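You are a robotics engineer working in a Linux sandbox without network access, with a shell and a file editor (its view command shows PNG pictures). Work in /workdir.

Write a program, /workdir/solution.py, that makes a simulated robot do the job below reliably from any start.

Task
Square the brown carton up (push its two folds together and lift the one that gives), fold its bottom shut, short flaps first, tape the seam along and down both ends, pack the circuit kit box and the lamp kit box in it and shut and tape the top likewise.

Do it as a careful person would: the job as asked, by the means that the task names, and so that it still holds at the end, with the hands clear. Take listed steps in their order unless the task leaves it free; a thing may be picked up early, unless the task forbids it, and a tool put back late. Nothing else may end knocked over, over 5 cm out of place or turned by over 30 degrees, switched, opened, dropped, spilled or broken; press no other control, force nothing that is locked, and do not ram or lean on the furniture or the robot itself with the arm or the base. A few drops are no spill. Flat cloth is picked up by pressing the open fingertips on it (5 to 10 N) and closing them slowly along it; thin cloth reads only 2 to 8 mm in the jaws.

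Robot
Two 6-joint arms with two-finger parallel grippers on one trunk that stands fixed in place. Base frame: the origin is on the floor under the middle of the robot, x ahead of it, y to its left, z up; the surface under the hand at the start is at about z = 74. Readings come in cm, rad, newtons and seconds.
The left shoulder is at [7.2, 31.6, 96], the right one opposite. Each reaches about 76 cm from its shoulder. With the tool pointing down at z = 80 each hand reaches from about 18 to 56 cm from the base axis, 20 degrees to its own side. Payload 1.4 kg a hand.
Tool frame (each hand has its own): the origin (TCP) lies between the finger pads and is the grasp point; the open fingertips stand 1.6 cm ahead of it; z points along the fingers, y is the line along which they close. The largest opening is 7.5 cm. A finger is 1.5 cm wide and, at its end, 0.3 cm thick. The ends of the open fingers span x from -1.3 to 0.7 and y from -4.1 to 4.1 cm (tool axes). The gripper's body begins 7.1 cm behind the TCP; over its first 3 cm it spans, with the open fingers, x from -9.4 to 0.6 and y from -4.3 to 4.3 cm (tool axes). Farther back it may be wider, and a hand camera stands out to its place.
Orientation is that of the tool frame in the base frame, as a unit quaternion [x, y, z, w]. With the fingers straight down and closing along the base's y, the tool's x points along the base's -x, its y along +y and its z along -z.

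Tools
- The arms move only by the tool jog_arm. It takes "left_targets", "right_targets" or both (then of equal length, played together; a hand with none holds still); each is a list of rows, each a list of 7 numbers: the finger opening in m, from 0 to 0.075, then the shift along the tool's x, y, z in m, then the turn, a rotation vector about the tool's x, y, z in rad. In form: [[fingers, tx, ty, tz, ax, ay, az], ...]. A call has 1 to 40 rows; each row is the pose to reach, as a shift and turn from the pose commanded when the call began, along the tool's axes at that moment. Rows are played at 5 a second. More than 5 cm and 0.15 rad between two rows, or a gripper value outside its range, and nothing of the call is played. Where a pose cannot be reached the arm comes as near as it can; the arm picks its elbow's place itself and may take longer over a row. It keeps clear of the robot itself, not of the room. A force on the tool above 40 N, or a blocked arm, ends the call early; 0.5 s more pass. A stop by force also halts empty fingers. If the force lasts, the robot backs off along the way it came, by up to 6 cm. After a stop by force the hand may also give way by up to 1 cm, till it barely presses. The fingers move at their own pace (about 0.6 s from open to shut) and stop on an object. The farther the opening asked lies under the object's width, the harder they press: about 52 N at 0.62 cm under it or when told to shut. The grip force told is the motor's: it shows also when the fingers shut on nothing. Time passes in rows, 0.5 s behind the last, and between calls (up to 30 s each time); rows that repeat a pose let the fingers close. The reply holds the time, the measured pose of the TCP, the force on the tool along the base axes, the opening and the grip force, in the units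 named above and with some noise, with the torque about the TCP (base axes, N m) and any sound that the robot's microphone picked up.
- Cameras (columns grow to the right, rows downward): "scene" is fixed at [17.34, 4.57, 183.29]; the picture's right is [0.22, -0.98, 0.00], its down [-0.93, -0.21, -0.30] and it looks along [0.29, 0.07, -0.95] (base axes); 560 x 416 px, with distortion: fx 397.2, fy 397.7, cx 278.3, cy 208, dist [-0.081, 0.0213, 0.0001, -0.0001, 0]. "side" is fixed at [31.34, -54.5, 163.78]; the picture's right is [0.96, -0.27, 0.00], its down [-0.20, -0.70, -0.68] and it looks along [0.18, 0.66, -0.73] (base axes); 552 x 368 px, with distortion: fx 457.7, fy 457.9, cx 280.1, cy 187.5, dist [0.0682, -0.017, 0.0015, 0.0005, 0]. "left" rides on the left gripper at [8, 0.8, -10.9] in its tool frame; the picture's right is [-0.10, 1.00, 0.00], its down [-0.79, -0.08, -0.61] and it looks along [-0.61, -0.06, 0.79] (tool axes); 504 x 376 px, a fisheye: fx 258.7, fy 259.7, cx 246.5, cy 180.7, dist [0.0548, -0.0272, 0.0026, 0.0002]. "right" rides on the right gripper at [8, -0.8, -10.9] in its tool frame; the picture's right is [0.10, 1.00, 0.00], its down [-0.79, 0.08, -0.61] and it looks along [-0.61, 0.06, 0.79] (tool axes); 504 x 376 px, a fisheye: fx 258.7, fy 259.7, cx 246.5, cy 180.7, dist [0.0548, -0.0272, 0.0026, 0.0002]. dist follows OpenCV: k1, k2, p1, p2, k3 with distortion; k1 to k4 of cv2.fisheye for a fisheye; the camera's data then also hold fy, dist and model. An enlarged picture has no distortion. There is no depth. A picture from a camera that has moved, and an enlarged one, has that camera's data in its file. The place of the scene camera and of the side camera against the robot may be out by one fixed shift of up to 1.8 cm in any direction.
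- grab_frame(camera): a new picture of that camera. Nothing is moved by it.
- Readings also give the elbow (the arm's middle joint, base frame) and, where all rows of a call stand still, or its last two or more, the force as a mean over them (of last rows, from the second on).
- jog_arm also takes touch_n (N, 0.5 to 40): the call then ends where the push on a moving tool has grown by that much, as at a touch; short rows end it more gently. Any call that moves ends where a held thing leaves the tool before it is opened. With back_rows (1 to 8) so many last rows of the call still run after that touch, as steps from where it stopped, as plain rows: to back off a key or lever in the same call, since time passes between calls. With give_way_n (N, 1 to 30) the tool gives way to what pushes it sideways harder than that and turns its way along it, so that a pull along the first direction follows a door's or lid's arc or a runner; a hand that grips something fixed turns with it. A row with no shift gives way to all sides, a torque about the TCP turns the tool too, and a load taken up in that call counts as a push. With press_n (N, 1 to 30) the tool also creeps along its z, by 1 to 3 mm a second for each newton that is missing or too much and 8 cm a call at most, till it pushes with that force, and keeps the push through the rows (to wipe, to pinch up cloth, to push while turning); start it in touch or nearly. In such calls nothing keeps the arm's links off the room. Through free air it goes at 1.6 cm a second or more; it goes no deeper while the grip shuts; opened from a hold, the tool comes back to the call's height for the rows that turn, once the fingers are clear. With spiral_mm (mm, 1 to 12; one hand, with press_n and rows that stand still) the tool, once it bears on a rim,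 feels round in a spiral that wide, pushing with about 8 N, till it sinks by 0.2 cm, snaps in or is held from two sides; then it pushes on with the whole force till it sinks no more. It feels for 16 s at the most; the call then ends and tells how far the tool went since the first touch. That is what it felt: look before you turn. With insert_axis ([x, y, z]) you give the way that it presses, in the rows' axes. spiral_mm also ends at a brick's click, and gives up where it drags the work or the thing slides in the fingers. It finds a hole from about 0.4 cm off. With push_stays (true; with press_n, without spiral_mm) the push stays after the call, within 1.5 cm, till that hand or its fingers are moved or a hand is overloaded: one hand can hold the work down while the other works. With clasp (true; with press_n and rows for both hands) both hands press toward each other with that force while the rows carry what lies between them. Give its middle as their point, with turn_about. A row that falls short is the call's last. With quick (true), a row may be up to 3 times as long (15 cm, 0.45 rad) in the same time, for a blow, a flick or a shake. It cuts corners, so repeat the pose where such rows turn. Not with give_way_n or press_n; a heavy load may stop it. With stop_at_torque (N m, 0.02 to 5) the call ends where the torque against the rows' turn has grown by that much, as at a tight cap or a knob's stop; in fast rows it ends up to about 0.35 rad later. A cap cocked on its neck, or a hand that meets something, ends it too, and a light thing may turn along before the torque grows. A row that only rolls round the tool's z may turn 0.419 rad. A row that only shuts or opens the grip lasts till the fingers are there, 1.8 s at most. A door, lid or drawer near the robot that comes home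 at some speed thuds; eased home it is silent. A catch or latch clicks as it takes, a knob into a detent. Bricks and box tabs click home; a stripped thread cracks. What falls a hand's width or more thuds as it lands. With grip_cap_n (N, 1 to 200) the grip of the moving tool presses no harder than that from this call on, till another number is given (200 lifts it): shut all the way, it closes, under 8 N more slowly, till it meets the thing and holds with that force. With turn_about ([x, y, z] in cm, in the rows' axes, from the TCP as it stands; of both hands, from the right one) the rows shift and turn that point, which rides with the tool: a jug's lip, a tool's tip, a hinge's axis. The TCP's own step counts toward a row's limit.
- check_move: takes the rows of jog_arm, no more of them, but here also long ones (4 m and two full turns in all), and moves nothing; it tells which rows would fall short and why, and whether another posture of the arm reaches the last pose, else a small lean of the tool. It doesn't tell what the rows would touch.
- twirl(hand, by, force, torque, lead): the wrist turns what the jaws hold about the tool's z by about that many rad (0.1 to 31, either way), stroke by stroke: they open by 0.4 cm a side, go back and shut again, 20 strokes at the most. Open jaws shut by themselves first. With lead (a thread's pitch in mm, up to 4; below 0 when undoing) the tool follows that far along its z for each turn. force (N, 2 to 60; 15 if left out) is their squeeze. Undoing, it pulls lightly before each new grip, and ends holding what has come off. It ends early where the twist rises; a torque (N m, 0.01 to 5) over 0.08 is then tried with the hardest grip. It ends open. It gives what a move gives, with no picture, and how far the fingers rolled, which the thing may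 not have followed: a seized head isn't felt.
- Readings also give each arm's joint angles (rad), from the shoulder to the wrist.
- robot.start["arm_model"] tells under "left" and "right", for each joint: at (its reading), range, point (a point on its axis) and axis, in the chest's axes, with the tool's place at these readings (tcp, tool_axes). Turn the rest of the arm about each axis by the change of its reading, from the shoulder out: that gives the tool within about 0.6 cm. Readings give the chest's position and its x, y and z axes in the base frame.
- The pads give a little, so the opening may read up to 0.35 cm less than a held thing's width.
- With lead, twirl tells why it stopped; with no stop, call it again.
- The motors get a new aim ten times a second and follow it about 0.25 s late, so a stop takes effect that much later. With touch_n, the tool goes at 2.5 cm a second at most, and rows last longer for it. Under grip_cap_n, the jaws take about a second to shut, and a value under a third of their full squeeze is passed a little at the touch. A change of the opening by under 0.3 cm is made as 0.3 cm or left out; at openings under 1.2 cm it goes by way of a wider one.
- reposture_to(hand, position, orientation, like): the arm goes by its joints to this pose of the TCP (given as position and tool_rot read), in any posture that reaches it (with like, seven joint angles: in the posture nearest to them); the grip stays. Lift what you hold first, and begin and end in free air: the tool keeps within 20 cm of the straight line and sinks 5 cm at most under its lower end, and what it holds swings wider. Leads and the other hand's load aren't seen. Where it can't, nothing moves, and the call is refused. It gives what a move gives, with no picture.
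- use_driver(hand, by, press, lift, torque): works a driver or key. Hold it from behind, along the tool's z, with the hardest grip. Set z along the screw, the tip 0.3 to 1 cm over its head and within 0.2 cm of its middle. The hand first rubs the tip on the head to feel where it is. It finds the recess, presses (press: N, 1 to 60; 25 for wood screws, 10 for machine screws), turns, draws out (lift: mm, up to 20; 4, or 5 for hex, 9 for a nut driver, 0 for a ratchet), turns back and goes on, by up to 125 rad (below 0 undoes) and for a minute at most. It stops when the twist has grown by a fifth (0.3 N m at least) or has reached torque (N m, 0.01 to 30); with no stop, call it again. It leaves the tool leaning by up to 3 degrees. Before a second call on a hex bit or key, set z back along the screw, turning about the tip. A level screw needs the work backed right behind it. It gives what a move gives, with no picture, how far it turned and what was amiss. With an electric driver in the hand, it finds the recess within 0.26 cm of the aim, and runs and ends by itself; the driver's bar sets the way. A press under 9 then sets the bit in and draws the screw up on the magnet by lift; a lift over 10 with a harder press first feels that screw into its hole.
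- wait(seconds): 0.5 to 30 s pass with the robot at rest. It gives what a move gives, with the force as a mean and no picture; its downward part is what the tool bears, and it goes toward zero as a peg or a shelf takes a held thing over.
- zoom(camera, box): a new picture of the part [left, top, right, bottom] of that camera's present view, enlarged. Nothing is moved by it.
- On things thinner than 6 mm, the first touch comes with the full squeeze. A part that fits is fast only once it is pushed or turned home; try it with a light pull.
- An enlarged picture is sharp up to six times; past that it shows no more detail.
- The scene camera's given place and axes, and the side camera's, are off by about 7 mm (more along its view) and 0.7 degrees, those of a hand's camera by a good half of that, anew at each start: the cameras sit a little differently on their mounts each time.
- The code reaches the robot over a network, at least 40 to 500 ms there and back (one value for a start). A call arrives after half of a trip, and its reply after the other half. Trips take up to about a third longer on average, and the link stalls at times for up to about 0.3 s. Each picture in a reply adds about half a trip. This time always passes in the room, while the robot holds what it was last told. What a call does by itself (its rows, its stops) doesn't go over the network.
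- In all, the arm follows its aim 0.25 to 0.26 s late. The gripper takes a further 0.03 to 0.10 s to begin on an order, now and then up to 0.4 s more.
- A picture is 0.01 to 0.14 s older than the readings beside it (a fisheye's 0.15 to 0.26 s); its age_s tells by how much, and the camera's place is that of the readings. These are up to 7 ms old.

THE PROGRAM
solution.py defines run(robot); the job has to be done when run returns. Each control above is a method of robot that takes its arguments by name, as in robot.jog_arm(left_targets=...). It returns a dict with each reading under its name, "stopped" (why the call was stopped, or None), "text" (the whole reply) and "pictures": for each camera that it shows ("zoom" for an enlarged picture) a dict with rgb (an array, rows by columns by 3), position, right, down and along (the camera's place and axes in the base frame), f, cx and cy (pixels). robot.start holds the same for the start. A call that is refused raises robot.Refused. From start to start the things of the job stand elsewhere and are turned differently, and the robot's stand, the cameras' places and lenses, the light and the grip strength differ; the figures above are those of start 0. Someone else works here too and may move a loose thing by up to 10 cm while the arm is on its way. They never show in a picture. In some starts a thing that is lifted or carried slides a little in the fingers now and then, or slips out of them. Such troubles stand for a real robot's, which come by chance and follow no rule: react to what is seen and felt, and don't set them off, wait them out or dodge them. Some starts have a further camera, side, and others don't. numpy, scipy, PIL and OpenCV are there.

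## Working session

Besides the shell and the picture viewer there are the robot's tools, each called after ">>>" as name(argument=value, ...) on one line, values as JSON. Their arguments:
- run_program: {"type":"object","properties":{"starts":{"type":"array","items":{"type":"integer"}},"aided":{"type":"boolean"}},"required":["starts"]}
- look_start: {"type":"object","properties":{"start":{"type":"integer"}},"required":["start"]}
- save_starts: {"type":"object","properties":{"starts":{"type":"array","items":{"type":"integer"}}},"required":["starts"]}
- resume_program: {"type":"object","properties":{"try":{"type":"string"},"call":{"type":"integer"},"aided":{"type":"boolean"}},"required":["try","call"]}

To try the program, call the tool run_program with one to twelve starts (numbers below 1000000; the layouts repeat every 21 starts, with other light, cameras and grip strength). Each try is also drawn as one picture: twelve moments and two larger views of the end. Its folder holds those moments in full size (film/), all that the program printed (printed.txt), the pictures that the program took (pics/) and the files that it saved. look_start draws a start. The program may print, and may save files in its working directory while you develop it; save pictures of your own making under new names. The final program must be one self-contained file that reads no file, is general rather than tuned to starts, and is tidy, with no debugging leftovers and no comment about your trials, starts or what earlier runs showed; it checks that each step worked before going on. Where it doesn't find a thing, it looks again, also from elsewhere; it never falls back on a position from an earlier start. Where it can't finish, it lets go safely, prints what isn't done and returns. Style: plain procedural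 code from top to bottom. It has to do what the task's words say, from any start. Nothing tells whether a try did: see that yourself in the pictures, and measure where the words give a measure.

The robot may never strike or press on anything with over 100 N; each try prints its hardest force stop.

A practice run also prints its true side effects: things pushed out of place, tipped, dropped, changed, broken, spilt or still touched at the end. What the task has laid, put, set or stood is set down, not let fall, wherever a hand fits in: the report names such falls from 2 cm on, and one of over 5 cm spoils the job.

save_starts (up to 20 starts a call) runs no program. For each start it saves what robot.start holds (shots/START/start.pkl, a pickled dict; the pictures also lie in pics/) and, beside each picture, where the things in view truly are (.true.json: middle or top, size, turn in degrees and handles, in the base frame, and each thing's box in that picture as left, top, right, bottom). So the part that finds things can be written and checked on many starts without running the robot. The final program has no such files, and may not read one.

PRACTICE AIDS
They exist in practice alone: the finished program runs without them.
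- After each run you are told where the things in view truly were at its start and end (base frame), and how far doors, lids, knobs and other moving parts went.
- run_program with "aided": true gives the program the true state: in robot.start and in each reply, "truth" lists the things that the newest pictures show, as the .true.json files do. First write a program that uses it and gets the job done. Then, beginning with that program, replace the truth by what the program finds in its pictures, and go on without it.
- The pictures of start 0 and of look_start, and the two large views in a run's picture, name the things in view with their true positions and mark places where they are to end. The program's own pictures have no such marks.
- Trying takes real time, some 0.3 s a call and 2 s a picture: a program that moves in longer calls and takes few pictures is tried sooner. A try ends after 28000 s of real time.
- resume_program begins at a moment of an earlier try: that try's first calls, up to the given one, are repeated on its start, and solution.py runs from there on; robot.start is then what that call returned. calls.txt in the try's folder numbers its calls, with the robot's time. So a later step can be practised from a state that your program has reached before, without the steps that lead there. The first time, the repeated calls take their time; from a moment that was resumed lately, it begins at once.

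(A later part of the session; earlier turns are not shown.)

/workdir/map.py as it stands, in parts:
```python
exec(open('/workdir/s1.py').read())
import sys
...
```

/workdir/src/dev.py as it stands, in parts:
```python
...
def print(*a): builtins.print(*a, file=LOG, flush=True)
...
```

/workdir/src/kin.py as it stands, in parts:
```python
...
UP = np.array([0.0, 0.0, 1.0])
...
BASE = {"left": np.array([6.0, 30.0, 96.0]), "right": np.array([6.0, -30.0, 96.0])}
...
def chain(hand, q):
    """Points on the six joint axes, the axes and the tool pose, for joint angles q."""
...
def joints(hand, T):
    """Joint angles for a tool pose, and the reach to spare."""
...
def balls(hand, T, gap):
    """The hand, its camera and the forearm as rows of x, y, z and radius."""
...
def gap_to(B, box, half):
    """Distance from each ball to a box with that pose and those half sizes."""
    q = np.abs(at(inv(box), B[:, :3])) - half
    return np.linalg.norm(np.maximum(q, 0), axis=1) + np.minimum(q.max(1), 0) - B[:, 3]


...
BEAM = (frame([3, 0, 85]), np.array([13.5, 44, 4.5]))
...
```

```bash
cd /workdir && cat src/fold.py src/tape.py
```

```text
# ---------------------------------------------------------------- folding flaps
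# These poses are written in the frame W of the carton's upper face: x runs along the seam toward the right hand's end,
# y toward the long flap that is folded first. Flap angles count from upright.

def standing(top, short, first, second):
    """The standing carton with its upper flaps at these angles."""
    faces = list(block([-11.2, -7.7, 0], [11.2, 7.7, top]))
    for turn, angle, hinge, half in ((0, first, 7.6, 11), (180, second, 7.6, 11), (90, short, 11, 7.3), (270, short, 11, 7.3)):
        flap = frame(top * UP, rot("z", turn)) @ frame([0, hinge, 0], rot("x", angle))
        faces.append(at(flap, [[-half, 0, 0], [half, 0, 0], [half, 0, 7.4], [-half, 0, 7.4]]))
    return {"card": np.array(faces)}


def set_carton(top, *flaps):
    STATE["top"], SHAPES["carton"] = top, standing(top, *flaps)


def deck(place=None):
    return placed(*(PLACE["carton"] if place is None else place), STATE["top"])


def see_flaps(short, *guesses):
    """Look at the standing carton, whose long flaps should be near one of these pairs of angles; gives their angles."""
    set_carton(STATE["top"], short, *guesses[0])
    if DRY: return guesses[0] #D
    for _ in range(2):
        picture = look("scene", deck()[:3, 3] - 3 * UP, 26)
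        fits = [fit([picture], lambda v: moved(standing(STATE["top"], short, *v[3:]), v[:3]), [*PLACE["carton"], *guess], [3, 3, 10, 10, 10]) for guess in guesses]
        values, doubt, share = max(fits, key=lambda f: f[2])
        print("flaps", f1(values), f1(doubt, 2), round(share, 2)); parts() #D
        if share > 0.5 and (doubt[:3] < [0.3, 0.3, 1.5]).all():
            PLACE["carton"] = values[:3]
            set_carton(STATE["top"], short, *np.clip(values[3:], 0, 90))
            break
        find("carton")
    return values[3:]


def on_arc(angle, radius, off):
    """How far inward and up from a flap's hinge a point is that lies so far out along the flap and off its outer face."""
    a = np.radians(angle)
    return radius * np.sin(a) - off * np.cos(a), radius * np.cos(a) + off * np.sin(a)


def on_short(W, hand, angle):
    inward, up = on_arc(angle, 5.2, 0.4)
    R = tool(20, 46) if hand == "left" else tool(180, 60)
    return W @ tip([SIGN[hand] * (11 - inward), 0, up - 0.2], R, (0.3, 0, 1.6)), 0


def in_corner(W, s, h, roll, opening, off):
    """The right hand with one fingertip in the corner between the short flap and the first long flap, the other outside."""
    return W @ tip([s, 7.45 - off, h], rot("x", roll) @ tool(180, 60), (0.6, opening / 2 + 0.15, 1.6)), opening


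def on_wall(W, out, h=-1.5):
    """The open left fingertips by the wall under the second long flap."""
    return W @ tip([3, -7.7 - out, h], tool(90, 25), (-1.0, 0, 1.6)), 7


def astride(W, angle, press=None, side=0.0):
    """The right hand with one fingertip on the first long flap and the other outside its wall."""
    inward, up = on_arc(angle, 5.3, 0.3)
    spot, a = np.array([0.6, 3.15, 1.6]), np.radians(angle)
    force = np.array([0, -np.cos(a), -np.sin(a)]) * (max(0, angle - 25) / 8 if press is None else press) + [0, -side, 0]
    return W @ tip([3, 7.6 - inward, up + 0.2], rot("x", -18) @ tool(180, 55), spot), 5.9, W[:3, :3] @ force, spot


def poke(W, angle):
    """The left fingertips on the second long flap."""
    inward, up = on_arc(angle, 6 - angle / 150, 0.5)
    return W @ tip([3, inward - 7.6, up + 0.2], tool(109, 12 + 0.35 * max(angle, 0))), 0


def across(W, h, opening, press=0.0, s=3.5):
    """The left fingertips on both sides of the seam."""
    return W @ tip([s, 0, h], tool(165, 35), (0.6, 0, 1.6)), opening, -press * UP


def fold_short(farthest):
    """Fold both short flaps at once, and keep the left one down."""
    W = deck()
    travel(**{hand: (raised(hand, on_short(W, hand, -25)[0], 3), 0) for hand in HANDS})
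    move(**{hand: on_short(W, hand, -20) for hand in HANDS}, hold=1, learn=HANDS)
    for angles in ((0, 15, 30, 45), (60, 75, 90), np.linspace(100, farthest, 3)):
        move(**{hand: [on_short(W, hand, a) for a in angles] for hand in HANDS}, step=1, hold=1, learn=HANDS)
        show("short"); snap() #D
    move(left=[on_short(W, "left", a) for a in (100, 92)], right=[on_short(W, "right", 90), raised("right", on_short(W, "right", 70)[0], 7)], step=1.5)


def pinch_corner(W):
    """With the left short flap held down, press the right one down and tip the first long flap over both."""
    move(right=[in_corner(W, 9, 9, 30, 7.5, 1.3), in_corner(W, 7, 4, 30, 7.5, 1.3)], hold=1, fresh=True)
    move(right=in_corner(W, 6, -0.6, 30, 7.5, 1.3), step=1, hold=1, learn=["right"])
    show("down"); snap() #D
    move(right=[in_corner(W, 6, *way) for way in ((-0.6, 38, 5.5, 0.8), (-0.6, 46, 3.5, 0.5), (-0.4, 48, 2, 0.4), (-0.2, 48, 1.3, 0.4), (0, 48, 0, 0.3))], turn=0.04, hold=3)
    show("pinched"); snap() #D
    T = ARM["left"]["aim"] @ frame([0, 0, -8])
    move(left=[T] + swing("left", T, aside("left", raised("left", T, 4), 25), 4), fresh=True)


def swing_round(place):
    """Slide the carton, pinched at its corner, to a place, and let go of it there."""
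    A, B = deck(), deck(place)
    move(right=[in_corner(blend(A, B, s), 6, 0, 48, 0, 0.3) for s in np.linspace(0, 1, 7)[1:]], step=2, turn=0.08, hold=1)
    move(right=in_corner(B, 6, 0, 54, 0, 0.3), turn=0.04, hold=1, learn=["right"])
    settle("right", rounds=2)
    show("swung", "r"); snap() #D
    move(right=[in_corner(B, 6, *way) for way in ((0, 40, 0, 0.3), (0.2, 28, 0, 0.3), (0.3, 26, 3, 1.2), (5, 26, 3.5, 3.5), (9, 26, 3.5, 5.5))], step=1.5, turn=0.08)
    PLACE["carton"] = np.array(place, float)


def fold_long():
    """Fold the first long flap against the left hand, then the second against the right hand."""
    W = deck()
    travel(left=on_wall(W, 5, 0), right=(raised("right", astride(W, 0)[0], 5), 5.9))
    move(left=on_wall(W, 2), right=astride(W, 0), hold=1)
    move(left=on_wall(W, 0), right=astride(W, 15), step=1, hold=1, learn=HANDS)
    show("start"); snap() #D
    move(right=[astride(W, a) for a in (30, 45, 60, 75)] + [astride(W, 90, 12)], step=0.8, hold=1)
    show("A down"); snap() #D
    move(left=[on_wall(W, 3), poke(W, -25), poke(W, -10)], hold=1, fresh=True)
    for angle, side in ((10, 4), (25, 4), (40, 3), (55, 2), (70, 1), (88, 0)):
        move(left=poke(W, angle), right=astride(W, 90, 12, side), step=0.8, hold=1, learn=["left"])
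        settle("left", rounds=1, within=0.3)
        show(f"B{angle}") #D
    snap() #D
    move(left=[poke(W, a) for a in (70, 50, 30)] + [frame(5 * UP - 4 * W[:3, 1]) @ poke(W, 30)[0]],
         right=[astride(W, a, 0) for a in (70, 50, 30)] + [frame(5 * UP + 8 * W[:3, 1]) @ astride(W, 30)[0]], step=1.5, hold=1, fresh=True)


# ---------------------------------------------------------------- taping

GUN = "tape gun"
GUN_PLANE = frame(2.9 * UP)
GUN_WEIGHT = 4.4


def gun_grasp(pitch):
    return frame([-19, 3.6, 0], tool(0, pitch))


def gun_at(W, s, h, lean):
    """The gun with its roller at a place by the seam and its handle leaning toward the robot."""
    return W @ frame([s, 0, h], rot("y", lean) @ [[0, -1, 0], [0, 0, 1], [-1, 0, 0]])


def rolling(W, s, h, lean, along=0.0, up=0.0):
    return gun_at(W, s, h, lean) @ STATE["grasp"], None, W[:3, :3] @ [along, 0, up], inv(STATE["grasp"])[:3, 3]


def roller(W):
    return at(inv(W) @ ARM["right"]["pose"], inv(STATE["grasp"])[:3, 3])


def on_tape(W, h, press=0.0):
    """The left fingertips on the far half of the seam."""
    return W @ tip([-4, 0, h], tool(121, 42, -90)), 0, -press * UP


def gun_ease(W, pitch, least=-np.inf):
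    """How easily the right hand, holding the gun at that pitch, takes it up and follows the seam."""
    grasp, worst = gun_grasp(pitch), 12.0
    for s, h, lean, push in ((-13.4, -4.2, 17, 0), (13.4, 1.5, 52, 0), (12.5, -5, 50, -10), (-12.5, -4.2, 17, 11), (12.5, -2.5, 54, -10)):
        T = gun_at(W, s, h, lean) @ grasp
        worst = min(worst, margin("right", T))
        if worst > least and push:
            sent = chain("right", reading_for("right", T)[0] + lead("right", T, push * W[:3, 0], inv(grasp)[:3, 3]))[2]
            worst = min(worst, margin("right", sent) + 3, 5 * clear("right", sent, 2.2) - 12)
        if worst <= least:
            return worst
    return min(worst, ease("right", [placed(*PLACE[GUN], z) @ grasp for z in (2.9, 10)], 5, [], least) + 2)


def taping_place():
    """Where the carton is best shut and taped: the seam has to lie at the right reach and slant for the right arm."""
    others = obstacles("carton")

    def score(option, least):
        W = deck(option[:3])
        foot = placed(*option[:3], 2)
        worst = min(3 * room(rim(foot @ frame([-2, 0, 0]), 9.2, 5)), 4 * distance(rim(foot, 11.2, 7.7), others))
        if worst > least:
            worst = min(worst, gun_ease(W, option[3], least))
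        if worst > least:
            worst = min(worst, 2 + ease("left", [on_wall(W, 0)[0], poke(W, -25)[0], poke(W, 88)[0], across(W, 7, 7)[0], across(W, 0, 5)[0], on_tape(W, 4)[0]], 3, others, least - 2))
        if worst > least:
            worst = min(worst, ease("right", [in_corner(W, 6, 0, 54, 0, 0.3)[0], astride(W, 0)[0], astride(W, 90)[0]], 3, others, least))
        return worst

    options = []
    for reach, bearing, slant, pitch in itertools.product(range(38, 47), range(4, 54, 4), range(-32, -7, 4), range(36, 73, 6)):
        x, y, _ = BASE["right"] + rot("z", bearing)[:, 0] * reach
        options.append((abs(bearing - 30) / 16 + abs(reach - 41) / 4 + abs(slant + 20) / 16 + abs(pitch - 56) / 30, (x, y, bearing + slant - 180, pitch)))
    option, worst = choose(options, score)
    print("tape at", f1(option), "margin", round(worst, 1)) #D
    return np.array(option[:3])


def hold_shut():
    """Bring the left fingertips down on both long flaps and press them flat."""
    W = deck()
    travel(left=across(W, 8, 7.5)[:2])
    move(left=across(W, 6, 7.5), hold=1, learn=["left"])
    move(left=[across(W, 3.8, 7.5), across(W, 2.2, 5.6, 8), across(W, 0.2, 4.8, 14)], step=0.8, hold=2)
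    settle("left", rounds=1)
    show("held", "l") #D


def take_gun():
    for _ in range(4):
        find(GUN, ["right"])
        pitch, worst = choose([(abs(p - 56) / 20, p) for p in range(33, 76, 3)], lambda p, least: gun_ease(deck(), p, least))
        print("gun pitch", pitch, "margin", round(worst, 1)) #D
        STATE["grasp"] = gun_grasp(pitch)
        if take("right", GUN, GUN_PLANE @ STATE["grasp"], 5, 2.2, 200):
            STATE.setdefault("home", PLACE[GUN])
            ARM["right"]["load"] = (GUN_WEIGHT, at(inv(STATE["grasp"]), [-11.5, 4.5, 0]))
            move(right=raised("right", ARM["right"]["aim"], 12), step=1.5, hold=1, fresh=True)
            return
    raise Stuck("the tape gun could not be taken up")


def roll_to(*way, learn=("right",)):
    return move(right=rolling(deck(), *way), step=0.5, turn=0.05, hold=1, learn=learn)


def track():
    """Follow the carton, which may slide a little under the hands."""
    place = locate([look_at("carton")], SHAPES["carton"], PLACE["carton"])
    print("  track", None if place is None else f1(place - PLACE["carton"])) #D
    if place is not None:
        PLACE["carton"] = place


def reach_past(*way):
    """Draw the roller on, against the pull of the tape, until it has come as far along the seam as it should."""
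    for _ in range(4):
        roll_to(*way)
        track()
        if roller(deck())[0] > way[0] - 0.5:
            break


def stick(s, h, lean, up):
    """Press the roller on a wall, harder and harder, until the tape is heard to take; gives the push that did it."""
    heard = len(STATE["heard"])
    for push in -np.sign(s) * np.array([4, 7, 9, 11, 13]):
        roll_to(s, h, lean, push, up)
        glook(f"press {push}") #D
        if "rip" in STATE["heard"][heard:]:
            break
    return np.sign(push) * np.clip(abs(push) + 2, 10, 13)


def tape():
    """Lay one strip up the far wall, along the seam and down the near wall, and cut it."""
    W = deck()
    R = W[:3, :3]
    above = rolling(W, -14.5, 3, 30)[0]
    beside = aside("right", above, -18)
    move(right=swing("right", ARM["right"]["aim"], beside) + swing("right", beside, above, 3) + [rolling(W, -14.5, -2, 22)], hold=1)
    move(left=(ARM["left"]["aim"], None, -33 * UP), right=rolling(W, -13.6, -4, 17), step=0.5, hold=1, learn=["right"])
    settle("right", rounds=2, within=0.3)
    glook("ready"); show("", "l") #D
    push = stick(-12.4, -4, 17, 0)
    for h, lean in ((-2.8, 18), (-1.4, 20), (0, 23)):
        roll_to(-12.4, h, lean, push, 2, learn=())
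        glook("up") #D
    track()
    roll_to(-12.4, 3, 25, learn=())
    glook("high") #D
    reach_past(-10.2, 2.6, 27)
    glook("over") #D
    roll_to(-9.8, 1.2, 28, 0, -10, learn=())
    glook("land") #D
    roll_to(-8, 1.2, 28, 0, -10)
    glook("press", "side") #D
    move(left=[shifted("left", R @ [2, -2, 3]), shifted("left", R @ [3, -14, 8])], fresh=True)
    move(left=swing("left", ARM["left"]["aim"], frame(R @ [3, -16, 8]) @ on_tape(deck(), 0)[0], 3))
    for s, lean in ((-3, 36), (2, 42), (7, 45)):
        track()
        roll_to(s, 1.2, lean, 0, -10)
        glook("top") #D
    track()
    move(left=[on_tape(deck(), 4), on_tape(deck(), 1)], hold=1)
    move(left=on_tape(deck(), 0, 24), step=0.6, hold=1, learn=["left"])
    glook("held"); show("", "l") #D
    roll_to(10.3, 1.2, 48, 0, -8)
    glook("edge") #D
    reach_past(13.2, 1.2, 52)
    glook("corner") #D
    roll_to(13, -1, 54)
    roll_to(12.9, -2.5, 54)
    glook("corner") #D
    push = stick(12.4, -2.5, 54, -1)
    for h, lean in ((-3.8, 53), (-5, 50)):
        roll_to(12.4, h, lean, push, -2)
        glook("down") #D
    heard = len(STATE["heard"])
    for lean in (45, 40, 35, 30):
        roll_to(12.4, -5, lean, -8)
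        glook("tilt") #D
        if "snap" in STATE["heard"][heard:]:
            break
    W = deck()
    above = rolling(W, 12, 5, 46)[0]
    move(right=[rolling(W, 14, -4, 42), rolling(W, 13.5, 2, 46), above], step=1, fresh=True)
    move(right=swing("right", above, aside("right", above, -25), 3))
    move(left=[shifted("left", 4 * UP), shifted("left", R @ [0, -14, 8])], fresh=True)


def tape_seen(picture, line):
    """For each point of a line in the seam's plane, whether it is more orange there than the card to either side."""
    if DRY: return [1] #D
    def blue(offsets):
        points = at(deck(), [[(s, y, h) for y in offsets] for s, h in line])
        return cv2.remap(picture["chroma"][..., 1], project(picture, points).astype(np.float32), None, cv2.INTER_LINEAR)

    more = np.median(blue([-6, -5, -4.5, 4.5, 5, 6]), axis=1)[:, None] - blue([-0.9, -0.7, -0.5, 0.5, 0.7, 0.9])
    more = np.median(more.reshape(-1, 2, 3), axis=2).min(1)
    print("  tape", f1(more, 2)) #D
    return more > 0.18


def well_taped():
    """Look at the seam, and with the left hand at both end walls; tell whether the tape runs all along and down them."""
    park(*HANDS)
    if min(see_flaps(90, (90, 90), (46, 46))) < 70:
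        return False
    seen = [tape_seen(look_at("carton"), [(s, 0) for s in np.linspace(-10, 10, 11)])]
    for end, view in ((-1, frame([-16, -7, 4], tool(80, 20, 60))), (1, frame([16, -7, 3], tool(140, 40, -60)))):
        travel(left=(raised("left", deck() @ view, 1), 0))
        seen.append(tape_seen(look("left"), [(11.2 * end, h) for h in (-1, -1.7, -2.4, -3.1, -3.8)]))
    park("left")
    return all(np.mean(part) > 0.79 for part in seen)
```

```bash
cd /workdir && cat src/pack.py src/steps.py; cat s1.py lg.sh all.sh dry.py sub.py
```

```text
# ---------------------------------------------------------------- moving the standing carton

def clasp(W, s, height, roll, out=0.0, force=0.0):
    """Both hands' fingertips on the long walls: at a small roll they hold the carton fast, at a large one it can swing."""
    return {hand: (W @ tip([s, k * (7.7 + out), height], tool(-125 * k, 30, roll * k)), 0, force * (0.07 * UP - k * W[:3, 1])) for hand, k in SIGN.items()}


def together(*stations):
    return {hand: [station[hand] for station in stations] for hand in HANDS}


def close_in(*spot):
    travel(**{hand: way[:2] for hand, way in clasp(*spot, 4).items()})
    move(**clasp(*spot, 1), hold=1, learn=HANDS)
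    settle(*HANDS, rounds=1, within=0.3)
    move(**together(clasp(*spot), clasp(*spot, 0, 12)), step=0.6, hold=2)


def back_out(*spot):
    move(**together(clasp(*spot), clasp(*spot, 3)), step=0.6)
    move(**{hand: raised(hand, way[0], 6) for hand, way in clasp(*spot, 7).items()}, fresh=True)


def turn_over():
    """Lift the carton between two fingertips under its middle, so that it swings over, and lay it on its bottom."""
    W = placed(*PLACE["carton"])
    close_in(W, -2.2, 9.6, 62)
    for s, height in ((-1.5, 12), (-1.5, 15), (-3, 18.5), (-11, 18.5), (-7, 15.5), (-3.5, 13), (-1, 10.5), (0, 8.8)):
        move(**clasp(W, s, height, 62, 0, 12), step=0.6, hold=1)
        if S.get("truth") and not DRY: b = S["truth"]["brown carton back wall"]; print(S["n"], "turn", f1(at(inv(W), cframe()[0])), f1(b["axis"], 2), *(f1(at(inv(W) @ ARM[h]["pose"], [-.3, 0, 1.6])) for h in HANDS)) #D
    move(**clasp(W, 0, 8.4, 62, 0, 12), step=0.6)
    back_out(W, 0, 8.4, 62)
    set_carton(10.7, 0, 0, 0)


def on_flap(W, side, pitch, h=3.5):
    """The right hand astride an upright long flap."""
    return W @ tip([4, 7.55 * side, h], tool(180, pitch))


def slide(place):
    """Pinch an upright long flap and slide the carton to a place."""
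    A, B = deck(), deck(place)
    if sum(apart(A, B)) < 0.1:
        return
    grips = [(abs(pitch - 60) / 15, (side, pitch)) for side in (-1, 1) for pitch in (45, 60, 75)]
    grip, easy = choose(grips, lambda g, least: ease("right", [on_flap(W, *g, h) for W in (A, B) for h in (3.5, 9)], 4, [], least))
    print("slide", grip, "margin", round(easy)) #D
    travel(right=(on_flap(A, *grip, 10), 4.5))
    move(right=on_flap(A, *grip), step=1.5, hold=1, learn=["right"])
    move(right=(on_flap(A, *grip), 0), hold=3)
    move(right=[on_flap(blend(A, B, s), *grip, 3.8) for s in np.linspace(0, 1, 7)[1:]], step=2, turn=0.08, hold=1)
    settle("right", rounds=2)
    move(right=[on_flap(B, *grip), (on_flap(B, *grip), 3)], hold=2)
    move(right=on_flap(B, *grip, 10), step=1.5)
    PLACE["carton"] = np.array(place, float)
    park("right")


# ---------------------------------------------------------------- packing

PITCHES = (88, 78, 68)


def in_carton(C, hand, pitch, across, height, tilt=0.0):
    """A hand that reaches into the open carton with its whole length inside the flaps."""
    k = SIGN[hand]
    return C @ frame([-k * (0.45 + 0.16 * (90 - pitch)), across, height + 4.3], rot("x", tilt) @ tool(90 + 90 * k, pitch))


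def way_in(C, hand, pitch, side):
    """From over the flaps down to the floor of the carton, on one side of it."""
    lower = ((0.5, 12, 10), (0.5, 7, 3), (1.5, 3, 5), (3.6, 0.6, 10)) if side > 0 else ((-1, 12, 5), (-2.6, 8, -4), (-2.8, 4, -7), (-2.8, 0.5, -7))
    return [in_carton(C, hand, pitch, *way) for way in ((2, 19.7, 24), *lower)]


def packing_ease(C, hand, pitch, least=-np.inf):
    return ease(hand, [way_in(C, hand, pitch, side)[i] for i, side in ((0, 1), (1, -1), (2, -1))], 5, [], least)


def packing_grasp(name, place, hands, least=-np.inf):
    """The best hand, pitch and grasp for taking a box from a place into the carton, and its ease."""
    A, others = placed(*place), obstacles(name)

    def grasp(pitch, flip):
        return kit_grasp(flip, pitch, 0.16 * (90 - pitch) - 0.5)

    def score(option, worst):
        hand, pitch, flip = option
        return min(hands[hand, pitch], ease(hand, [frame(z * UP) @ A @ grasp(pitch, flip) for z in (0, 5)], 7.5, others, max(worst, least)))

    (hand, pitch, flip), easy = choose([((90 - pitch) / 20, (hand, pitch, flip)) for hand, pitch in hands for flip in (0, 180)], score)
    return hand, pitch, grasp(pitch, flip), easy


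def seen_inside(name):
    """The points at the height of a packed box's top, in the carton's frame, where that box's colour is seen."""
    if DRY: return np.zeros((300, 2)) #D
    grid = np.mgrid[-11:11:0.5, -7.5:7.5:0.5, 6.9:7].transpose(1, 2, 3, 0)[:, :, 0]
    colour, = SHAPES[name]
    found = grid[sample(look_at("carton"), colour, at(placed(*PLACE["carton"]), grid)) > 0.3][:, :2]
    print("  inside", name, len(found), f1(np.percentile(found, [3, 97], axis=0).T.ravel()) if len(found) else "") #D
    return found


def put_in(hand, pitch, side):
    """Carry a box that is held over the flaps and set it down in the carton."""
    way = way_in(placed(*PLACE["carton"]), hand, pitch, side)
    high = raised(hand, ARM[hand]["aim"], 20)
    move(**{hand: [raised(hand, ARM[hand]["aim"], 8), high] + swing(hand, high, frame(UP) @ way[0], 6)}, step=2.5, turn=0.09, hold=1, fresh=True)
    move(**{hand: way[0]}, hold=1, learn=[hand])
    show("over", [hand]); snap() #D
    for T in way[1:]:
        move(**{hand: T}, step=1, turn=0.05, hold=1, learn=[hand])
        show("in", [hand]); snap() #D
    move(**{hand: frame(-0.5 * UP) @ way[-1]}, step=0.5, hold=1, learn=[hand])
    ARM[hand].update(load=(0.0, np.zeros(3)), held=None)
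    STATE.update(busy=None, width=0) #D
    move(**{hand: (ARM[hand]["aim"], 6.2)}, hold=3)
    show("let go", [hand]); snap() #D
    move(**{hand: [way[-1] @ frame([0, 0, -5]), (way[1], 3), (way[0], 0)]}, step=1.5, fresh=True, grip_cap_n=200)
    park(hand)


def pack():
    for _ in range(12):
        left = [name for name in KITS if name not in STATE["packed"]]
        if not left:
            return
        see_flaps(0, (0, 0))
        C = placed(*PLACE["carton"])
        hands = {(hand, pitch): packing_ease(C, hand, pitch) for hand in HANDS for pitch in PITCHES}
        hands = {key: easy for key, easy in hands.items() if easy > min(3, max(hands.values()) - 1)}
        for name in left:
            find(name)
        name = max(left, key=lambda name: packing_grasp(name, PLACE[name], hands)[3])
        hand, pitch, grasp, easy = packing_grasp(name, PLACE[name], hands)
        print("pack", name, hand, pitch, "margin", round(easy), [(h[0], p, round(e)) for (h, p), e in hands.items()]) #D
        if easy < min(2, max(hands.values()) - 1):
            shift_kit(name, lambda spot: max(0, min(8, max(hands.values())) - packing_grasp(name, spot, hands)[3]))
        elif take_kit(hand, name, grasp):
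            try:
                put_in(hand, pitch, -1 if STATE["packed"] else 1)
            except Dropped:
                after_drop(hand)
            see_flaps(0, (0, 0))
            if len(seen_inside(name)) > 100:
                STATE["packed"].append(name)
                del PLACE[name]
    raise Stuck("the kit boxes could not be packed")


def standing_room(place, others):
    """How well the standing carton fits on the table at a place."""
    foot = rim(placed(*place, 2), 11.2, 7.7)
    return min(2 * room(foot) + 10, 4 * distance(foot, others))


def folding_place(also=lambda place, least: 12):
    """Where the standing carton is best placed for its short flaps and for what else is to be done there, and how good that is."""
    others, now = obstacles("carton"), PLACE["carton"]

    def score(place, least):
        W, worst = deck(place), standing_room(place, others)
        for hand in HANDS:
            if worst > least:
                worst = min(worst, ease(hand, [on_short(W, hand, a)[0] for a in (-25, 90, 120)], 0, others, least))
        if worst > least:
            worst = min(worst, ease("right", [in_corner(W, 9, 9, 30, 7.5, 1.3)[0], in_corner(W, 6, 0, 48, 0, 0.3)[0]], 5, others, least))
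        return min(worst, also(place, least)) if worst > least else worst

    options = [(4 + np.hypot(x - now[0], y - now[1]) / 10 + abs(yaw + 95) / 15, (x, y, yaw))
               for x in range(38, 53) for y in range(-22, 13, 2) for yaw in range(-125, -64, 10)]
    place, worst = choose([(0, tuple(now))] + options, score)
    print("fold at", f1(place), "margin", round(worst, 1)) #D
    return np.array(place, float), worst


def packing_place():
    """A place where the left hand can pack; failing that, one for the right hand that leaves room to hand boxes over."""
    place, worst = folding_place(lambda place, least: packing_ease(placed(*place), "left", 78, least))
    if worst > 3:
        return place
    others = obstacles("carton")
    options = [(abs(y + 34) / 2 + abs(x - 44) / 4 + abs(yaw + 180) / 20, (x, y, yaw))
               for x in range(38, 53, 2) for y in range(-40, -10, 2) for yaw in range(-200, -149, 10)]
    return np.array(choose(options, lambda place, least: min(standing_room(place, others), packing_ease(placed(*place), "right", 78, least)))[0], float)


# ---------------------------------------------------------------- the job

def unmoved():
    """Look whether the carton is still where it was."""
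    before = PLACE["carton"]
    find("carton")
    return (np.abs(PLACE["carton"] - before) < [1, 1, 4]).all()


def square_up():
    flat, angle = SHAPES["carton"], 0
    for height in (0.9, 0.9, 0.7, 1.1, 0.8, 1.0, 0.9):
        if angle:
            C = placed(*PLACE["carton"], 7.65) @ inv(LYING)
            take_hold(C, angle)
        else:
            SHAPES["carton"] = flat
            find("carton")
            place = squaring_place()
            make_room(place)
            if not unmoved():
                continue
            if np.abs(place - PLACE["carton"]).max() > 1:
                drag(place)
                find("carton")
            C = placed(*PLACE["carton"])
            travel(left=backstop(C, -20, 3)[:2], right=cage(C, 20, 4, 10)[:2])
            if not unmoved():
                continue
            C = placed(*PLACE["carton"])
            open_up(C, height)
        lean_over(C, angle, 2.2)
        PLACE["carton"], SHAPES["carton"] = place_of(C @ LYING), tube(90)
        park(*HANDS)
        angle = wall_angle()
        if angle > 85:
            return
        if not angle:
            PLACE["carton"] = place_of(C)
    raise Stuck("the carton did not open")


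def fold_shut(farthest):
    see_flaps(0, (0, 0))
    fold_short(farthest)
    pinch_corner(deck())
    swing_round(taping_place() - [0, 0.5, 2])
    see_flaps(70, (27, 0))
    fold_long()
    expect(min(see_flaps(70, (46, 46))) > 25, "the long flaps did not fold")


def tape_shut():
    for _ in range(4):
        hold_shut()
        see_flaps(90, (90, 90))
        try:
            take_gun()
            tape()
            put_back("right", STATE["home"])
        except Dropped:
            after_drop("right")
            move(left=raised("left", ARM["left"]["aim"], 8), step=1.5, fresh=True)
        if well_taped():
            return
    raise Stuck("the tape does not run all along the seam and down both ends")


def fill():
    turn_over()
    see_flaps(0, (0, 0))
    park("left")
    slide(packing_place())
    pack()
    slide(folding_place()[0])


def stand_clear():
    """Set down whatever is held, let go of the carton and take the hands away."""
    for hand, arm in ARM.items():
        if arm.get("held"):
            move(**{hand: raised(hand, arm["aim"], 10)}, step=1, fresh=True)
            put_back(hand)
        elif arm["grip"] < 2:
            move(**{hand: (arm["aim"], 2)}, hold=2)
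    park(*HANDS)


def run(robot):
    steps = [("find the things", calibrate), ("square the carton up", square_up), ("stand it bottom up", stand_up),
             ("fold the bottom shut", lambda: fold_shut(135)), ("tape the bottom", tape_shut), ("pack the kit boxes", fill),
             ("fold the top shut", lambda: fold_shut(118)), ("tape the top", tape_shut)]
    begin(robot)
    steps = steps[S.get("step", 0):] #D
    try:
        while steps:
            S["step"] = 8 - len(steps); print(f"==== [{S['n']}] {steps[0][0]}") #D
            steps[0][1]()
            steps.pop(0)
    except (Stuck, robot.Refused) as trouble:
        print(f"Stopped: {trouble}. Not done: {', '.join(name for name, _ in steps)}.")
        builtins.print(f"Stopped: {trouble}. Not done: {', '.join(name for name, _ in steps)}.") #D
        stand_clear()
import os
_src=''.join(open('/workdir/src/'+f).read() for f in open('/workdir/src/ORDER').read().split()); os.chdir('/tmp'); exec(_src)
import builtins; print=builtins.print
def states(d):
    out={}
    with open('/workdir/'+d+'/states.pkl','rb') as f:
        while True:
            try: st=pickle.load(f); out[st['n']]=st
            except EOFError: return out
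def rechroma(pics):
    for p in pics:
        logs=np.log(cv2.GaussianBlur(p["rgb"].astype(np.float32), (0, 0), 1.0) + 4); p['chroma']=logs[..., ::2] - logs[..., 1:2]
def overlay(pics,parts,out='/workdir/v/a.jpg',cols=4,w=400):
    ims=[]
    for p in pics:
        im=np.clip(p['rgb'][...,::-1]*1.3,0,255).astype(np.uint8).copy()
        for c,f in parts:
            i,n,o,_=outline(p,c,f,10); xy=project(p,dots(f))[i]
            for a,b,d in zip(xy,n,o): cv2.line(im,tuple(a.astype(int)),tuple((a+b*d*4).astype(int)),(255,0,0),2); cv2.circle(im,tuple(a.astype(int)),2,(255,255,255),-1)
        ims.append(cv2.resize(im,(w,w*3//4),interpolation=cv2.INTER_AREA))
    ims+= [ims[0]*0]*(-len(ims)%cols)
    cv2.imwrite(out,np.vstack([np.hstack(ims[i:i+cols]) for i in range(0,len(ims),cols)]))
def true_places(truth):
    c=truth['brown carton']; y=np.radians(c['yaw']); g=truth['red tape gun']
    return np.array([[c['centre'][0]+7.5*np.cos(y),c['centre'][1]+7.5*np.sin(y),c['yaw']]]+[(*truth[n]['centre'][:2],truth[n]['yaw']) for n in ('circuit kit box','lamp kit box')]+[[*at(placed(*g['centre'][:2],g['yaw']),[14.15,-5.2,0])[:2],g['yaw']]])
import json,glob
def restore(d,n):
    st=dict(states(d)[n])
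    for k in KEPT: globals()[k].update(st.pop(k))
    S.update(st)
def pic(path):
    path='/workdir/'+path; shot=json.load(open(path[:-4]+'.json')); shot['rgb']=cv2.imread(path)[...,::-1].copy(); cam=path[:-4].split('_')[-1]
    global call; old=call; call=lambda name,**k:{'pictures':{cam:shot}}
    try: return _look('scene' if cam=='zoom' else cam)
    finally: call=old
def pics_of(d):
    L=[int(l.split()[0]) for l in open('/workdir/'+d+'/calls.txt') if 'grab_frame' in l or 'zoom' in l]
    fs=[f[9:] for f in sorted(glob.glob(f'/workdir/{d}/pics/*.png'),key=lambda f:int(f.split('/')[-1].split('_')[0])) if not f.split('/')[-1].startswith('000')]
    return dict(zip(L[::-1],fs[::-1]))
#!/bin/bash
# compact log: lg.sh run [from-regex] [to-regex]
f=runs/$1/log.txt
grep -vE "^\[[0-9]+\] +c |^\[[0-9]+\] (up|high|over|land|press|top|edge|corner|down|tilt|ready|held|B[0-9]+|start|A down|in|short) |  track|^[0-9]+ (near|touch|squeeze|lift|45|62|78|88|left|112|135|turn) " $f | cut -c1-${W:-150}
#!/bin/bash
export OMP_NUM_THREADS=1
one() { python3 dry.py $1 2>&1 | python3 -c "
import sys,re
o=[]
for l in sys.stdin:
    l=l.strip(); l=re.sub(r'\.\d+(?=[, ]|$)','',l) if not l.startswith('!!') else l
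    l=re.sub(r'\[\(.*','',l).replace(' margin ',' m').replace(' kit box','').replace('square at','sq').replace('tape at','T').replace('fold at','F').replace('gun pitch','g').replace('dry ok, calls to','ok')
    o.append(l[:70])
print('== $1',' | '.join(o)[:${W:-900}])"; }
export -f one
printf '%s\n' ${@:-$(seq 0 20)} | xargs -P2 -I{} bash -c 'one {}'
import runpy,numpy as np,pickle,json,glob,os,sys,builtins
d='/tmp/dry'+sys.argv[1]; os.makedirs(d,exist_ok=True); os.chdir(d); open('log.txt','w').close(); open('states.pkl','w').close()
os.environ["DRY"]=sys.argv[1]; g={}; exec(open('/workdir/solution.py').read(),g)
st=sys.argv[1]
start=pickle.load(open(f'/workdir/shots/{st}/start.pkl','rb'))
start['truth']=[t for f in glob.glob(f'/workdir/shots/{st}/pics/*.true.json') for t in json.load(open(f))['things']]
class Fake:
    class Refused(Exception): pass
    def __getattr__(s,n):
        def f(**k):
            out={}
            for h,a in g['ARM'].items():
                T=a['sent']; grip=k[h+'_targets'][-1][0]*100 if h+'_targets' in k else a['grip']
                if h+'_targets' in k:
                    rows=np.array([[0]*7]+k[h+'_targets']); Ds=[g['twist'](np.r_[r[1:4]*100,r[4:]]) for r in rows]; T=T@Ds[-1]
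                    for A,B in zip(Ds,Ds[1:]):
                        d,an=g['apart'](A,B)
                        if d>5 or an>.15: builtins.print('!! row too long',g['S']['n'],h,round(d,1),round(an,2))
                out.update({h+'_position':T[:3,3],h+'_tool_rot':g['Rotation'].from_matrix(T[:3,:3]).as_quat(),h+'_finger_gap':grip if grip>.1 or not g['S'].get('width') else g['S']['width']})
            return {**out,**{k:v for k,v in start.items() if 'joint' in k or 'force' in k},'stopped':None,'text':'','pictures':{**start['pictures'],'zoom':start['pictures']['scene']}}
        return f
r=Fake(); r.start=start
g['print']=lambda *a: builtins.print(*a) if str(a[0]).startswith(('!!','Stopped')) or 'margin' in map(str,a) else None
g['run'](r); builtins.print('dry ok, calls to',g['S']['n'])
def sub(f,*pairs):
    f='/workdir/src/'+f; s=open(f).read()
    for a,b in pairs:
        assert s.count(a)==1,(f,a,s.count(a)); s=s.replace(a,b)
    open(f,'w').write(s)
def swap(f,start,end,text):
    f='/workdir/src/'+f; s=open(f).read(); a=s.index(start); b=s.index(end,a+1) if end else len(s)
    open(f,'w').write(s[:a]+text+s[b:])
```

```bash
cd /workdir && cat > t1.py <<'E'
exec(open('/workdir/s1.py').read())
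D=pickle.load(open('/workdir/v/keep.pkl','rb'))
print(len(D), sum(d[2] for d in D), D[0][0])
from scipy.optimize import minimize
Bs=[balls('right',T,g) for g,T,h in D]; H=np.array([bool(h) for g,T,h in D])
def seg(B,a,b):
    ab=b-a; t=np.clip((B[:,:3]-a)@ab/(ab@ab),0,1); return np.linalg.norm(B[:,:3]-a-t[:,None]*ab,axis=1)-B[:,3]
beam=np.array([gap_to(B,*BEAM).min() for B in Bs])
base=np.array([seg(B[:35],BASE['right']-6*UP,BASE['right']+1*UP).min() for B in Bs])
up=[]
for (g,T,h),B in zip(D,Bs):
    P,A,_=chain('right',joints('right',T)[0]); up.append(seg(B[:35],P[1],P[2]).min())
up=np.array(up)
import matplotlib; matplotlib.use('Agg'); import matplotlib.pyplot as plt
f,ax=plt.subplots(1,2,figsize=(12,5))
ax[0].scatter(beam[H],base[H],c='r',s=8); ax[0].scatter(beam[~H],base[~H],c='g',s=8); ax[0].set_xlabel('beam'); ax[0].set_ylabel('base'); ax[0].grid()
ax[1].scatter(beam[H],up[H],c='r',s=8); ax[1].scatter(beam[~H],up[~H],c='g',s=8); ax[1].set_ylabel('upper'); ax[1].grid()
plt.savefig('/workdir/v/a.png',dpi=70)
E
python3 t1.py; cat e54.py | head -40
```

```text
420 210 2.2

def run(robot):
    begin(robot); park(*HANDS)
    rng = np.random.default_rng(1); out = []
    def row(A, T, g): D = inv(A) @ T; return [g / 100, *(D[:3, 3] / 100).tolist(), *turn_of(D).tolist()]
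    def ok(T): return margin("right", T) > 4
    tries = 0
    while len(out) < 420 and tries < 200000:
        tries += 1; kind = len(out) % 3
        if kind == 0:
            W = placed(rng.uniform(36, 46), rng.uniform(-24, -4), rng.uniform(-192, -158), rng.choice([10.7, 17.8]))
            T = gun_at(W, 12.5, rng.uniform(-5, 1.5), rng.uniform(38, 56)) @ gun_grasp(rng.uniform(33, 76)); g = 2.2
            d = unit(W[:3, 0] + rng.normal(0, .4, 3))
        else:
            T = frame([rng.uniform(20, 45), rng.uniform(-60, 10), rng.uniform(77, 104)], tool(rng.uniform(-70, 130), rng.uniform(20, 90), rng.choice([0, rng.uniform(-110, 110)]))); g = rng.choice([0, 5, 7.5])
            d = unit(np.array([-1, 0, 0]) + rng.normal(0, .4, 3))
        def room_(T):
            B = balls("right", T, g); return min(gap_to(B, *BEAM).min(), (np.linalg.norm(B[:35, :3] - [7, -30, 96], axis=1) - B[:35, 3]).min() - 5)
        ss = np.arange(-14, 14, .35); r = [room_(frame(s * d) @ T) for s in ss[::4]]
        k = next((4 * i for i, v in enumerate(r) if v < 7), None)
        if not k or k < 4: continue
        Ts = [frame((ss[k - 4] + .35 * i) * d) @ T for i in range(32)]
        if not all(ok(t) for t in Ts[::3]) or room_(Ts[-1]) > 1: continue
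        A = ARM["right"]["sent"]; pre = swing("right", A, frame(8 * UP) @ Ts[0], 6) if ok(frame(8 * UP) @ Ts[0]) else swing("right", A, Ts[0], 6)
        try: r = robot.check_move(right_targets=[row(A, t, g) for t in pre + Ts])
        except robot.Refused as e: continue
        out.append((g, Ts, r["text"]))
    pickle.dump(out, open("samples.pkl", "wb"))
    W = placed(42.2, -10.8, -162, 10.7); T = gun_at(W, 9, 3, 54) @ gun_grasp(36)
    travel(right=(T, 2.2))
    for T2 in (gun_at(W, 13, -5, 54) @ gun_grasp(36), gun_at(W, 13, -5, 54) @ gun_grasp(36), T):
        A = ARM["right"]["sent"]; S2 = chain("right", reading_for("right", T2)[0])[2]
        r = robot.jog_arm(right_targets=[row(A, blend(A, S2, s), 2.2) for s in np.linspace(.1, 1, 10)]); note(r); ARM["right"]["sent"] = S2
        print([k for k in r if "left" not in k], r["text"][:1500], f1(ARM["right"]["read"][:3, 3] - S2[:3, 3]))Traceback (most recent call last):
  File "/workdir/t1.py", line 14, in <module>
    import matplotlib; matplotlib.use('Agg'); import matplotlib.pyplot as plt
    ^^^^^^^^^^^^^^^^^
ModuleNotFoundError: No module named 'matplotlib'
```

```bash
cd /workdir && cat > t1.py <<'E'
exec(open('/workdir/s1.py').read())
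D=pickle.load(open('/workdir/v/keep.pkl','rb'))
from scipy.optimize import minimize, differential_evolution
Bs=np.array([balls('right',T,g) for g,T,h in D]); H=np.array([bool(h) for g,T,h in D])
def seg(B,a,b):
    ab=b-a; t=np.clip((B[...,:3]-a)@ab/(ab@ab),0,1); return np.linalg.norm(B[...,:3]-a-t[...,None]*ab,axis=-1)-B[...,3]
beam=np.array([gap_to(B,*BEAM) for B in Bs])
up=[];sh=[]
for (g,T,h),B in zip(D,Bs):
    P,A,_=chain('right',joints('right',T)[0]); up.append(seg(B[:35],P[1],P[2])); sh.append(np.linalg.norm(B[:35,:3]-P[1],axis=1)-B[:35,3])
up=np.array(up); sh=np.array(sh)
base=seg(Bs[:,:35],BASE['right']-6*UP,BASE['right']+0*UP)
b=beam.min(1); 
far=H&(b>3)
print('hits far from beam',far.sum()); 
for n,v in (('up',up),('sh',sh),('base',base)): print(n,np.percentile(v.min(1)[far],[0,10,25,50,75,90,100]))
near=H&(up.min(1)>8)&(base.min(1)>8)
print('beam',near.sum(),np.percentile(b[near],[0,10,25,50,75,90,100]))
for i in sorted(set(beam.argmin(1)[near])): m=near&(beam.argmin(1)==i); print(i,m.sum(),b[m].round(1)[:12], Bs[m,i,:3].mean(0))
def g(p): return np.minimum(np.minimum(b-p[0],up.min(1)-p[1]),np.minimum(base.min(1)-p[2],sh.min(1)-p[3]))
r=differential_evolution(lambda p:np.abs(g(p)[H]).mean(),[(-3,4),(0,9),(0,9),(0,9)],seed=1); print(r.x,r.fun,np.percentile(g(r.x)[H],[0,5,25,50,75,95,100]))
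gun=np.array([d[0]==2.2 for d in D]); print('gun',np.percentile(g(r.x)[H&gun],[0,5,25,50,75,95,100]), np.percentile(b[H&gun],[0,5,25,50,75,95,100]))
E
python3 t1.py
```

```text
hits far from beam 87
up [3.16 3.45 3.61 3.93 4.19 4.34 5.08]
sh [ 3.74  4.11  4.22  5.76  7.18  8.77 10.44]
base [ 4.76  5.11  5.61  6.7   8.38  9.82 11.32]
beam 77 [-3.07 -1.82 -1.33 -0.52 -0.28 -0.08  0.62]
2 1 [-1.3] [16.08 -4.83 89.01]
10 2 [-1.6 -3.1] [ 14.77 -19.64  86.53]
11 1 [-2.4] [14.88  9.81 87.75]
13 1 [-1.4] [16.    6.66 88.28]
14 1 [-1.3] [16.06  0.93 89.3 ]
15 1 [-2.2] [ 15.38 -13.95  87.22]
16 2 [-0.9 -1.9] [ 15.89 -17.75  87.93]
17 1 [-0.3] [17.3  -6.06 82.5 ]
22 4 [-1.4 -1.6 -2.3 -2.1] [16.13 -2.71 88.3 ]
23 1 [-1.3] [ 16.39 -44.17  88.08]
28 5 [-1.3 -1.  -1.8 -1.7 -1.3] [ 16.13 -24.14  86.44]
30 2 [-1.3 -1.8] [ 18.1  -43.21  89.24]
31 1 [-1.6] [ 17.88 -44.72  87.62]
34 54 [-0.6  0.6  0.3 -0.5 -0.6 -0.4 -0.2 -0.2  0.3 -0.3 -0.5 -0.3] [ 17.68 -18.24  83.48]
[-0.52  3.68  2.37  4.17] 0.3945395213495172 [-2.55 -1.24 -0.23  0.    0.26  0.72  1.48]
gun [-0.56 -0.38 -0.16 -0.04  0.14  0.53  0.97] [-1.08  0.28  2.64  4.11  5.19  6.27  8.24]
```

```bash
cd /workdir && grep -n -A22 "fold the bottom" runs/084_start8/log.txt | cut -c1-170; grep -n -A12 "fold the bottom" runs/084_start9/log.txt | cut -c1-170;  grep -n -A9 "fold the bottom" runs/083_start1/log.txt | cut -c1-170
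```

```text
45:==== [102] fold the bottom shut
46-flaps 41.5,11.7,-96.7,-0.5,0.0 0.12,0.10,0.70,1.27,10.00 0.86
47-[103]  c 41.6,11.6,86.6 y-96 t90 wall 88 88 b(lrfb) 0 -0 1 -1 t(lrfb) 0 -0 1 0
48-[106] short L 42.5,20.7,96.3 e0.4,0.5,-0.6/1 F-8,4,1 g0.0 R 40.6,3.2,97.6 e0.1,-0.4,0.5/1 F-5,-9,1 g0.0 
49-[106]  c 40.2,12.8,86.6 y-68 t90 wall 38 38 b(lrfb) 6 8 -3 -5 t(lrfb) 0 -0 -1 -0
50-[107] short L 41.5,18.4,93.9 e-0.5,0.0,0.5/2 F-3,10,18 g0.0 R 41.1,5.8,94.3 e0.4,0.3,0.7/2 F0,-7,10 g0.0 
51-[107]  c 41.7,12.9,86.6 y-63 t90 wall 14 14 b(lrfb) 10 6 -9 -6 t(lrfb) 0 -0 -6 -2
52-[108] STOP stopped in row 6 (left hand): the force on the tool passed its limit at 50 N (the readings are from after the stop); the commanded pose is now the mea
53-[108] short L 42.2,18.5,93.4 e0.0,0.0,0.0/0 F-5,9,11 g0.0 R 41.6,5.3,92.2 e0.6,-0.5,-0.2/3 F-3,-8,2 g0.0 
54-[108]  c 42.6,13.2,86.6 y-63 t90 wall 12 12 b(lrfb) 11 3 -11 -11 t(lrfb) 0 -2 -2 3
55-[111] down L 42.6,17.6,93.4 e0.6,-0.8,0.3/3 F0,2,5 g0.0 R 50.8,4.9,95.9 e1.4,0.4,1.3/4 F-7,-8,8 g7.5 
56-[111]  c 44.4,12.9,86.7 y-54 t91 wall 2 2 b(lrfb) 12 7 -12 -7 t(lrfb) -0 -4 -1 4
57-[112] pinched L 43.5,18.8,92.8 e1.5,0.4,-0.3/4 F2,3,4 g0.0 R 46.5,4.3,90.6 e-0.2,-0.5,-2.4/8 F3,3,0 g1.0 
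58-[112]  c 48.2,19.0,86.2 y-66 t44 wall 2 2 b(lrfb) 0 3 -0 -2 t(lrfb) -0 2 1 -2
59-tape at 40.8,-8.3,-172.0,54.0 margin -0.6
60-[117] swung R 35.2,-15.3,93.0 e0.0,-0.0,0.1/1 F-2,-6,-0 g0.9 
61-[117]  c 50.4,-14.8,91.8 y-144 t37 wall 2 2 b(lrfb) 2 0 -1 0 t(lrfb) -0 -0 1 1
62-flaps 40.8,-8.8,-174.0,27.0,0.0 3.00,3.00,10.00,10.00,10.00 0.0
63-[119]  c 43.8,-16.0,89.8 y-180 t71 wall 18 18 b(lrfb) 1 2 -1 -1 t(lrfb) -1 1 1 -1
64-  locate ['card'] 5.00,5.00,15.00 0.0
65-  locate ['card'] 1.03,1.81,13.38 0.06
66-  locate ['card'] 5.00,5.00,15.00 0.0
67-[126] STOP stopped in row 21 (right hand): the force on the tool passed its limit at 45 N (the readings are from after the stop); the commanded pose is now the m
--
70:Stopped: the carton is not to be seen. Not done: fold the bottom shut, tape the bottom, pack the kit boxes, fold the top shut, tape the top.
41:==== [98] fold the bottom shut
42-flaps 43.7,-2.3,-95.1,-3.0,3.7 0.13,0.09,0.65,1.33,3.35 0.9
43-[99]  c 43.4,-2.3,86.6 y-94 t90 wall 87 87 b(lrfb) 1 0 0 -1 t(lrfb) 0 0 1 0
44-[102] short L 44.2,6.4,97.3 e0.1,0.2,0.3/1 F-2,5,4 g0.0 R 42.5,-11.5,97.3 e-0.4,-1.0,0.2/3 F0,-4,4 g0.0 
45-[102]  c 43.4,-2.5,86.6 y-94 t90 wall 87 87 b(lrfb) 36 35 0 -1 t(lrfb) 0 0 1 0
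46-[103] short L 44.1,4.1,93.7 e0.1,-0.3,0.3/1 F0,4,6 g0.0 R 43.1,-8.9,93.7 e0.0,-0.2,0.2/1 F-1,-4,6 g0.0 
47-[103]  c 43.6,-2.5,86.6 y-94 t90 wall 87 87 b(lrfb) 81 82 -1 -1 t(lrfb) 0 0 0 2
48-[104] short L 43.9,4.7,89.9 e-0.1,-0.8,0.4/2 F-1,-2,6 g0.0 R 43.4,-8.2,90.0 e0.4,1.6,0.3/4 F-2,0,3 g0.0 
49-[104]  c 43.6,-2.4,86.6 y-94 t90 wall 88 88 b(lrfb) 120 117 -1 -1 t(lrfb) 0 0 -0 2
50-[107] down L 44.0,3.7,92.9 e0.1,-0.6,-0.2/2 F2,0,-2 g0.0 R 51.7,-9.2,94.9 e-0.0,0.1,0.3/0 F-1,-1,5 g7.5 
51-[107]  c 43.8,-2.4,86.6 y-94 t90 wall 87 87 b(lrfb) 91 89 -1 -1 t(lrfb) 0 0 -0 2
52-[108] pinched L 44.0,3.7,93.0 e0.1,-0.6,-0.2/2 F2,-0,-1 g0.0 R 49.5,-8.8,93.5 e0.4,0.3,0.5/2 F6,2,2 g0.3 
53-[108]  c 44.6,-2.6,86.7 y-95 t90 wall 91 91 b(lrfb) 90 86 -1 48 t(lrfb) 0 0 2 0
41:==== [96] fold the bottom shut
42-flaps 43.7,-4.2,-94.6,0.1,3.6 0.10,0.17,0.70,1.18,4.70 0.62
43-[97]  c 43.4,-5.5,86.6 y-95 t90 wall 80 80 b(lrfb) 0 -0 0 -1 t(lrfb) 0 -0 1 0
44-[100] short L 44.3,4.3,97.7 e0.2,0.0,0.7/2 F-4,6,4 g0.0 R 43.3,-12.6,97.3 e0.2,-0.2,0.2/1 F-2,-4,3 g0.0 
45-[100]  c 41.0,-2.4,86.6 y-71 t90 wall 43 43 b(lrfb) 7 10 -3 -6 t(lrfb) 0 -0 0 0
46-[101] short L 44.5,1.9,94.5 e0.6,-0.5,1.2/3 F-3,8,15 g0.0 R 43.1,-10.5,93.6 e-0.1,0.1,0.0/0 F-1,-3,5 g0.0 
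47-[101]  c 42.8,-1.8,86.6 y-69 t90 wall 23 23 b(lrfb) 14 11 -13 -14 t(lrfb) 0 -0 -0 2
48-[102] short L 45.9,2.3,92.0 e1.9,-1.3,2.4/7 F-6,13,33 g0.0 R 43.3,-11.3,90.0 e0.2,0.5,0.2/1 F-6,-1,3 g0.0 
49-[102]  c 44.3,-1.5,86.5 y-68 t92 wall 25 25 b(lrfb) 22 11 -20 -19 t(lrfb) 0 -9 -0 12
50-[105] down L 44.8,1.4,93.3 e0.9,-1.0,0.1/3 F1,-0,6 g0.0 R 53.8,-9.4,98.3 e1.9,1.7,3.7/10 F-5,1,22 g7.4 
--
63:Stopped: the carton is not to be seen. Not done: fold the bottom shut, tape the bottom, pack the kit boxes, fold the top shut, tape the top.
```

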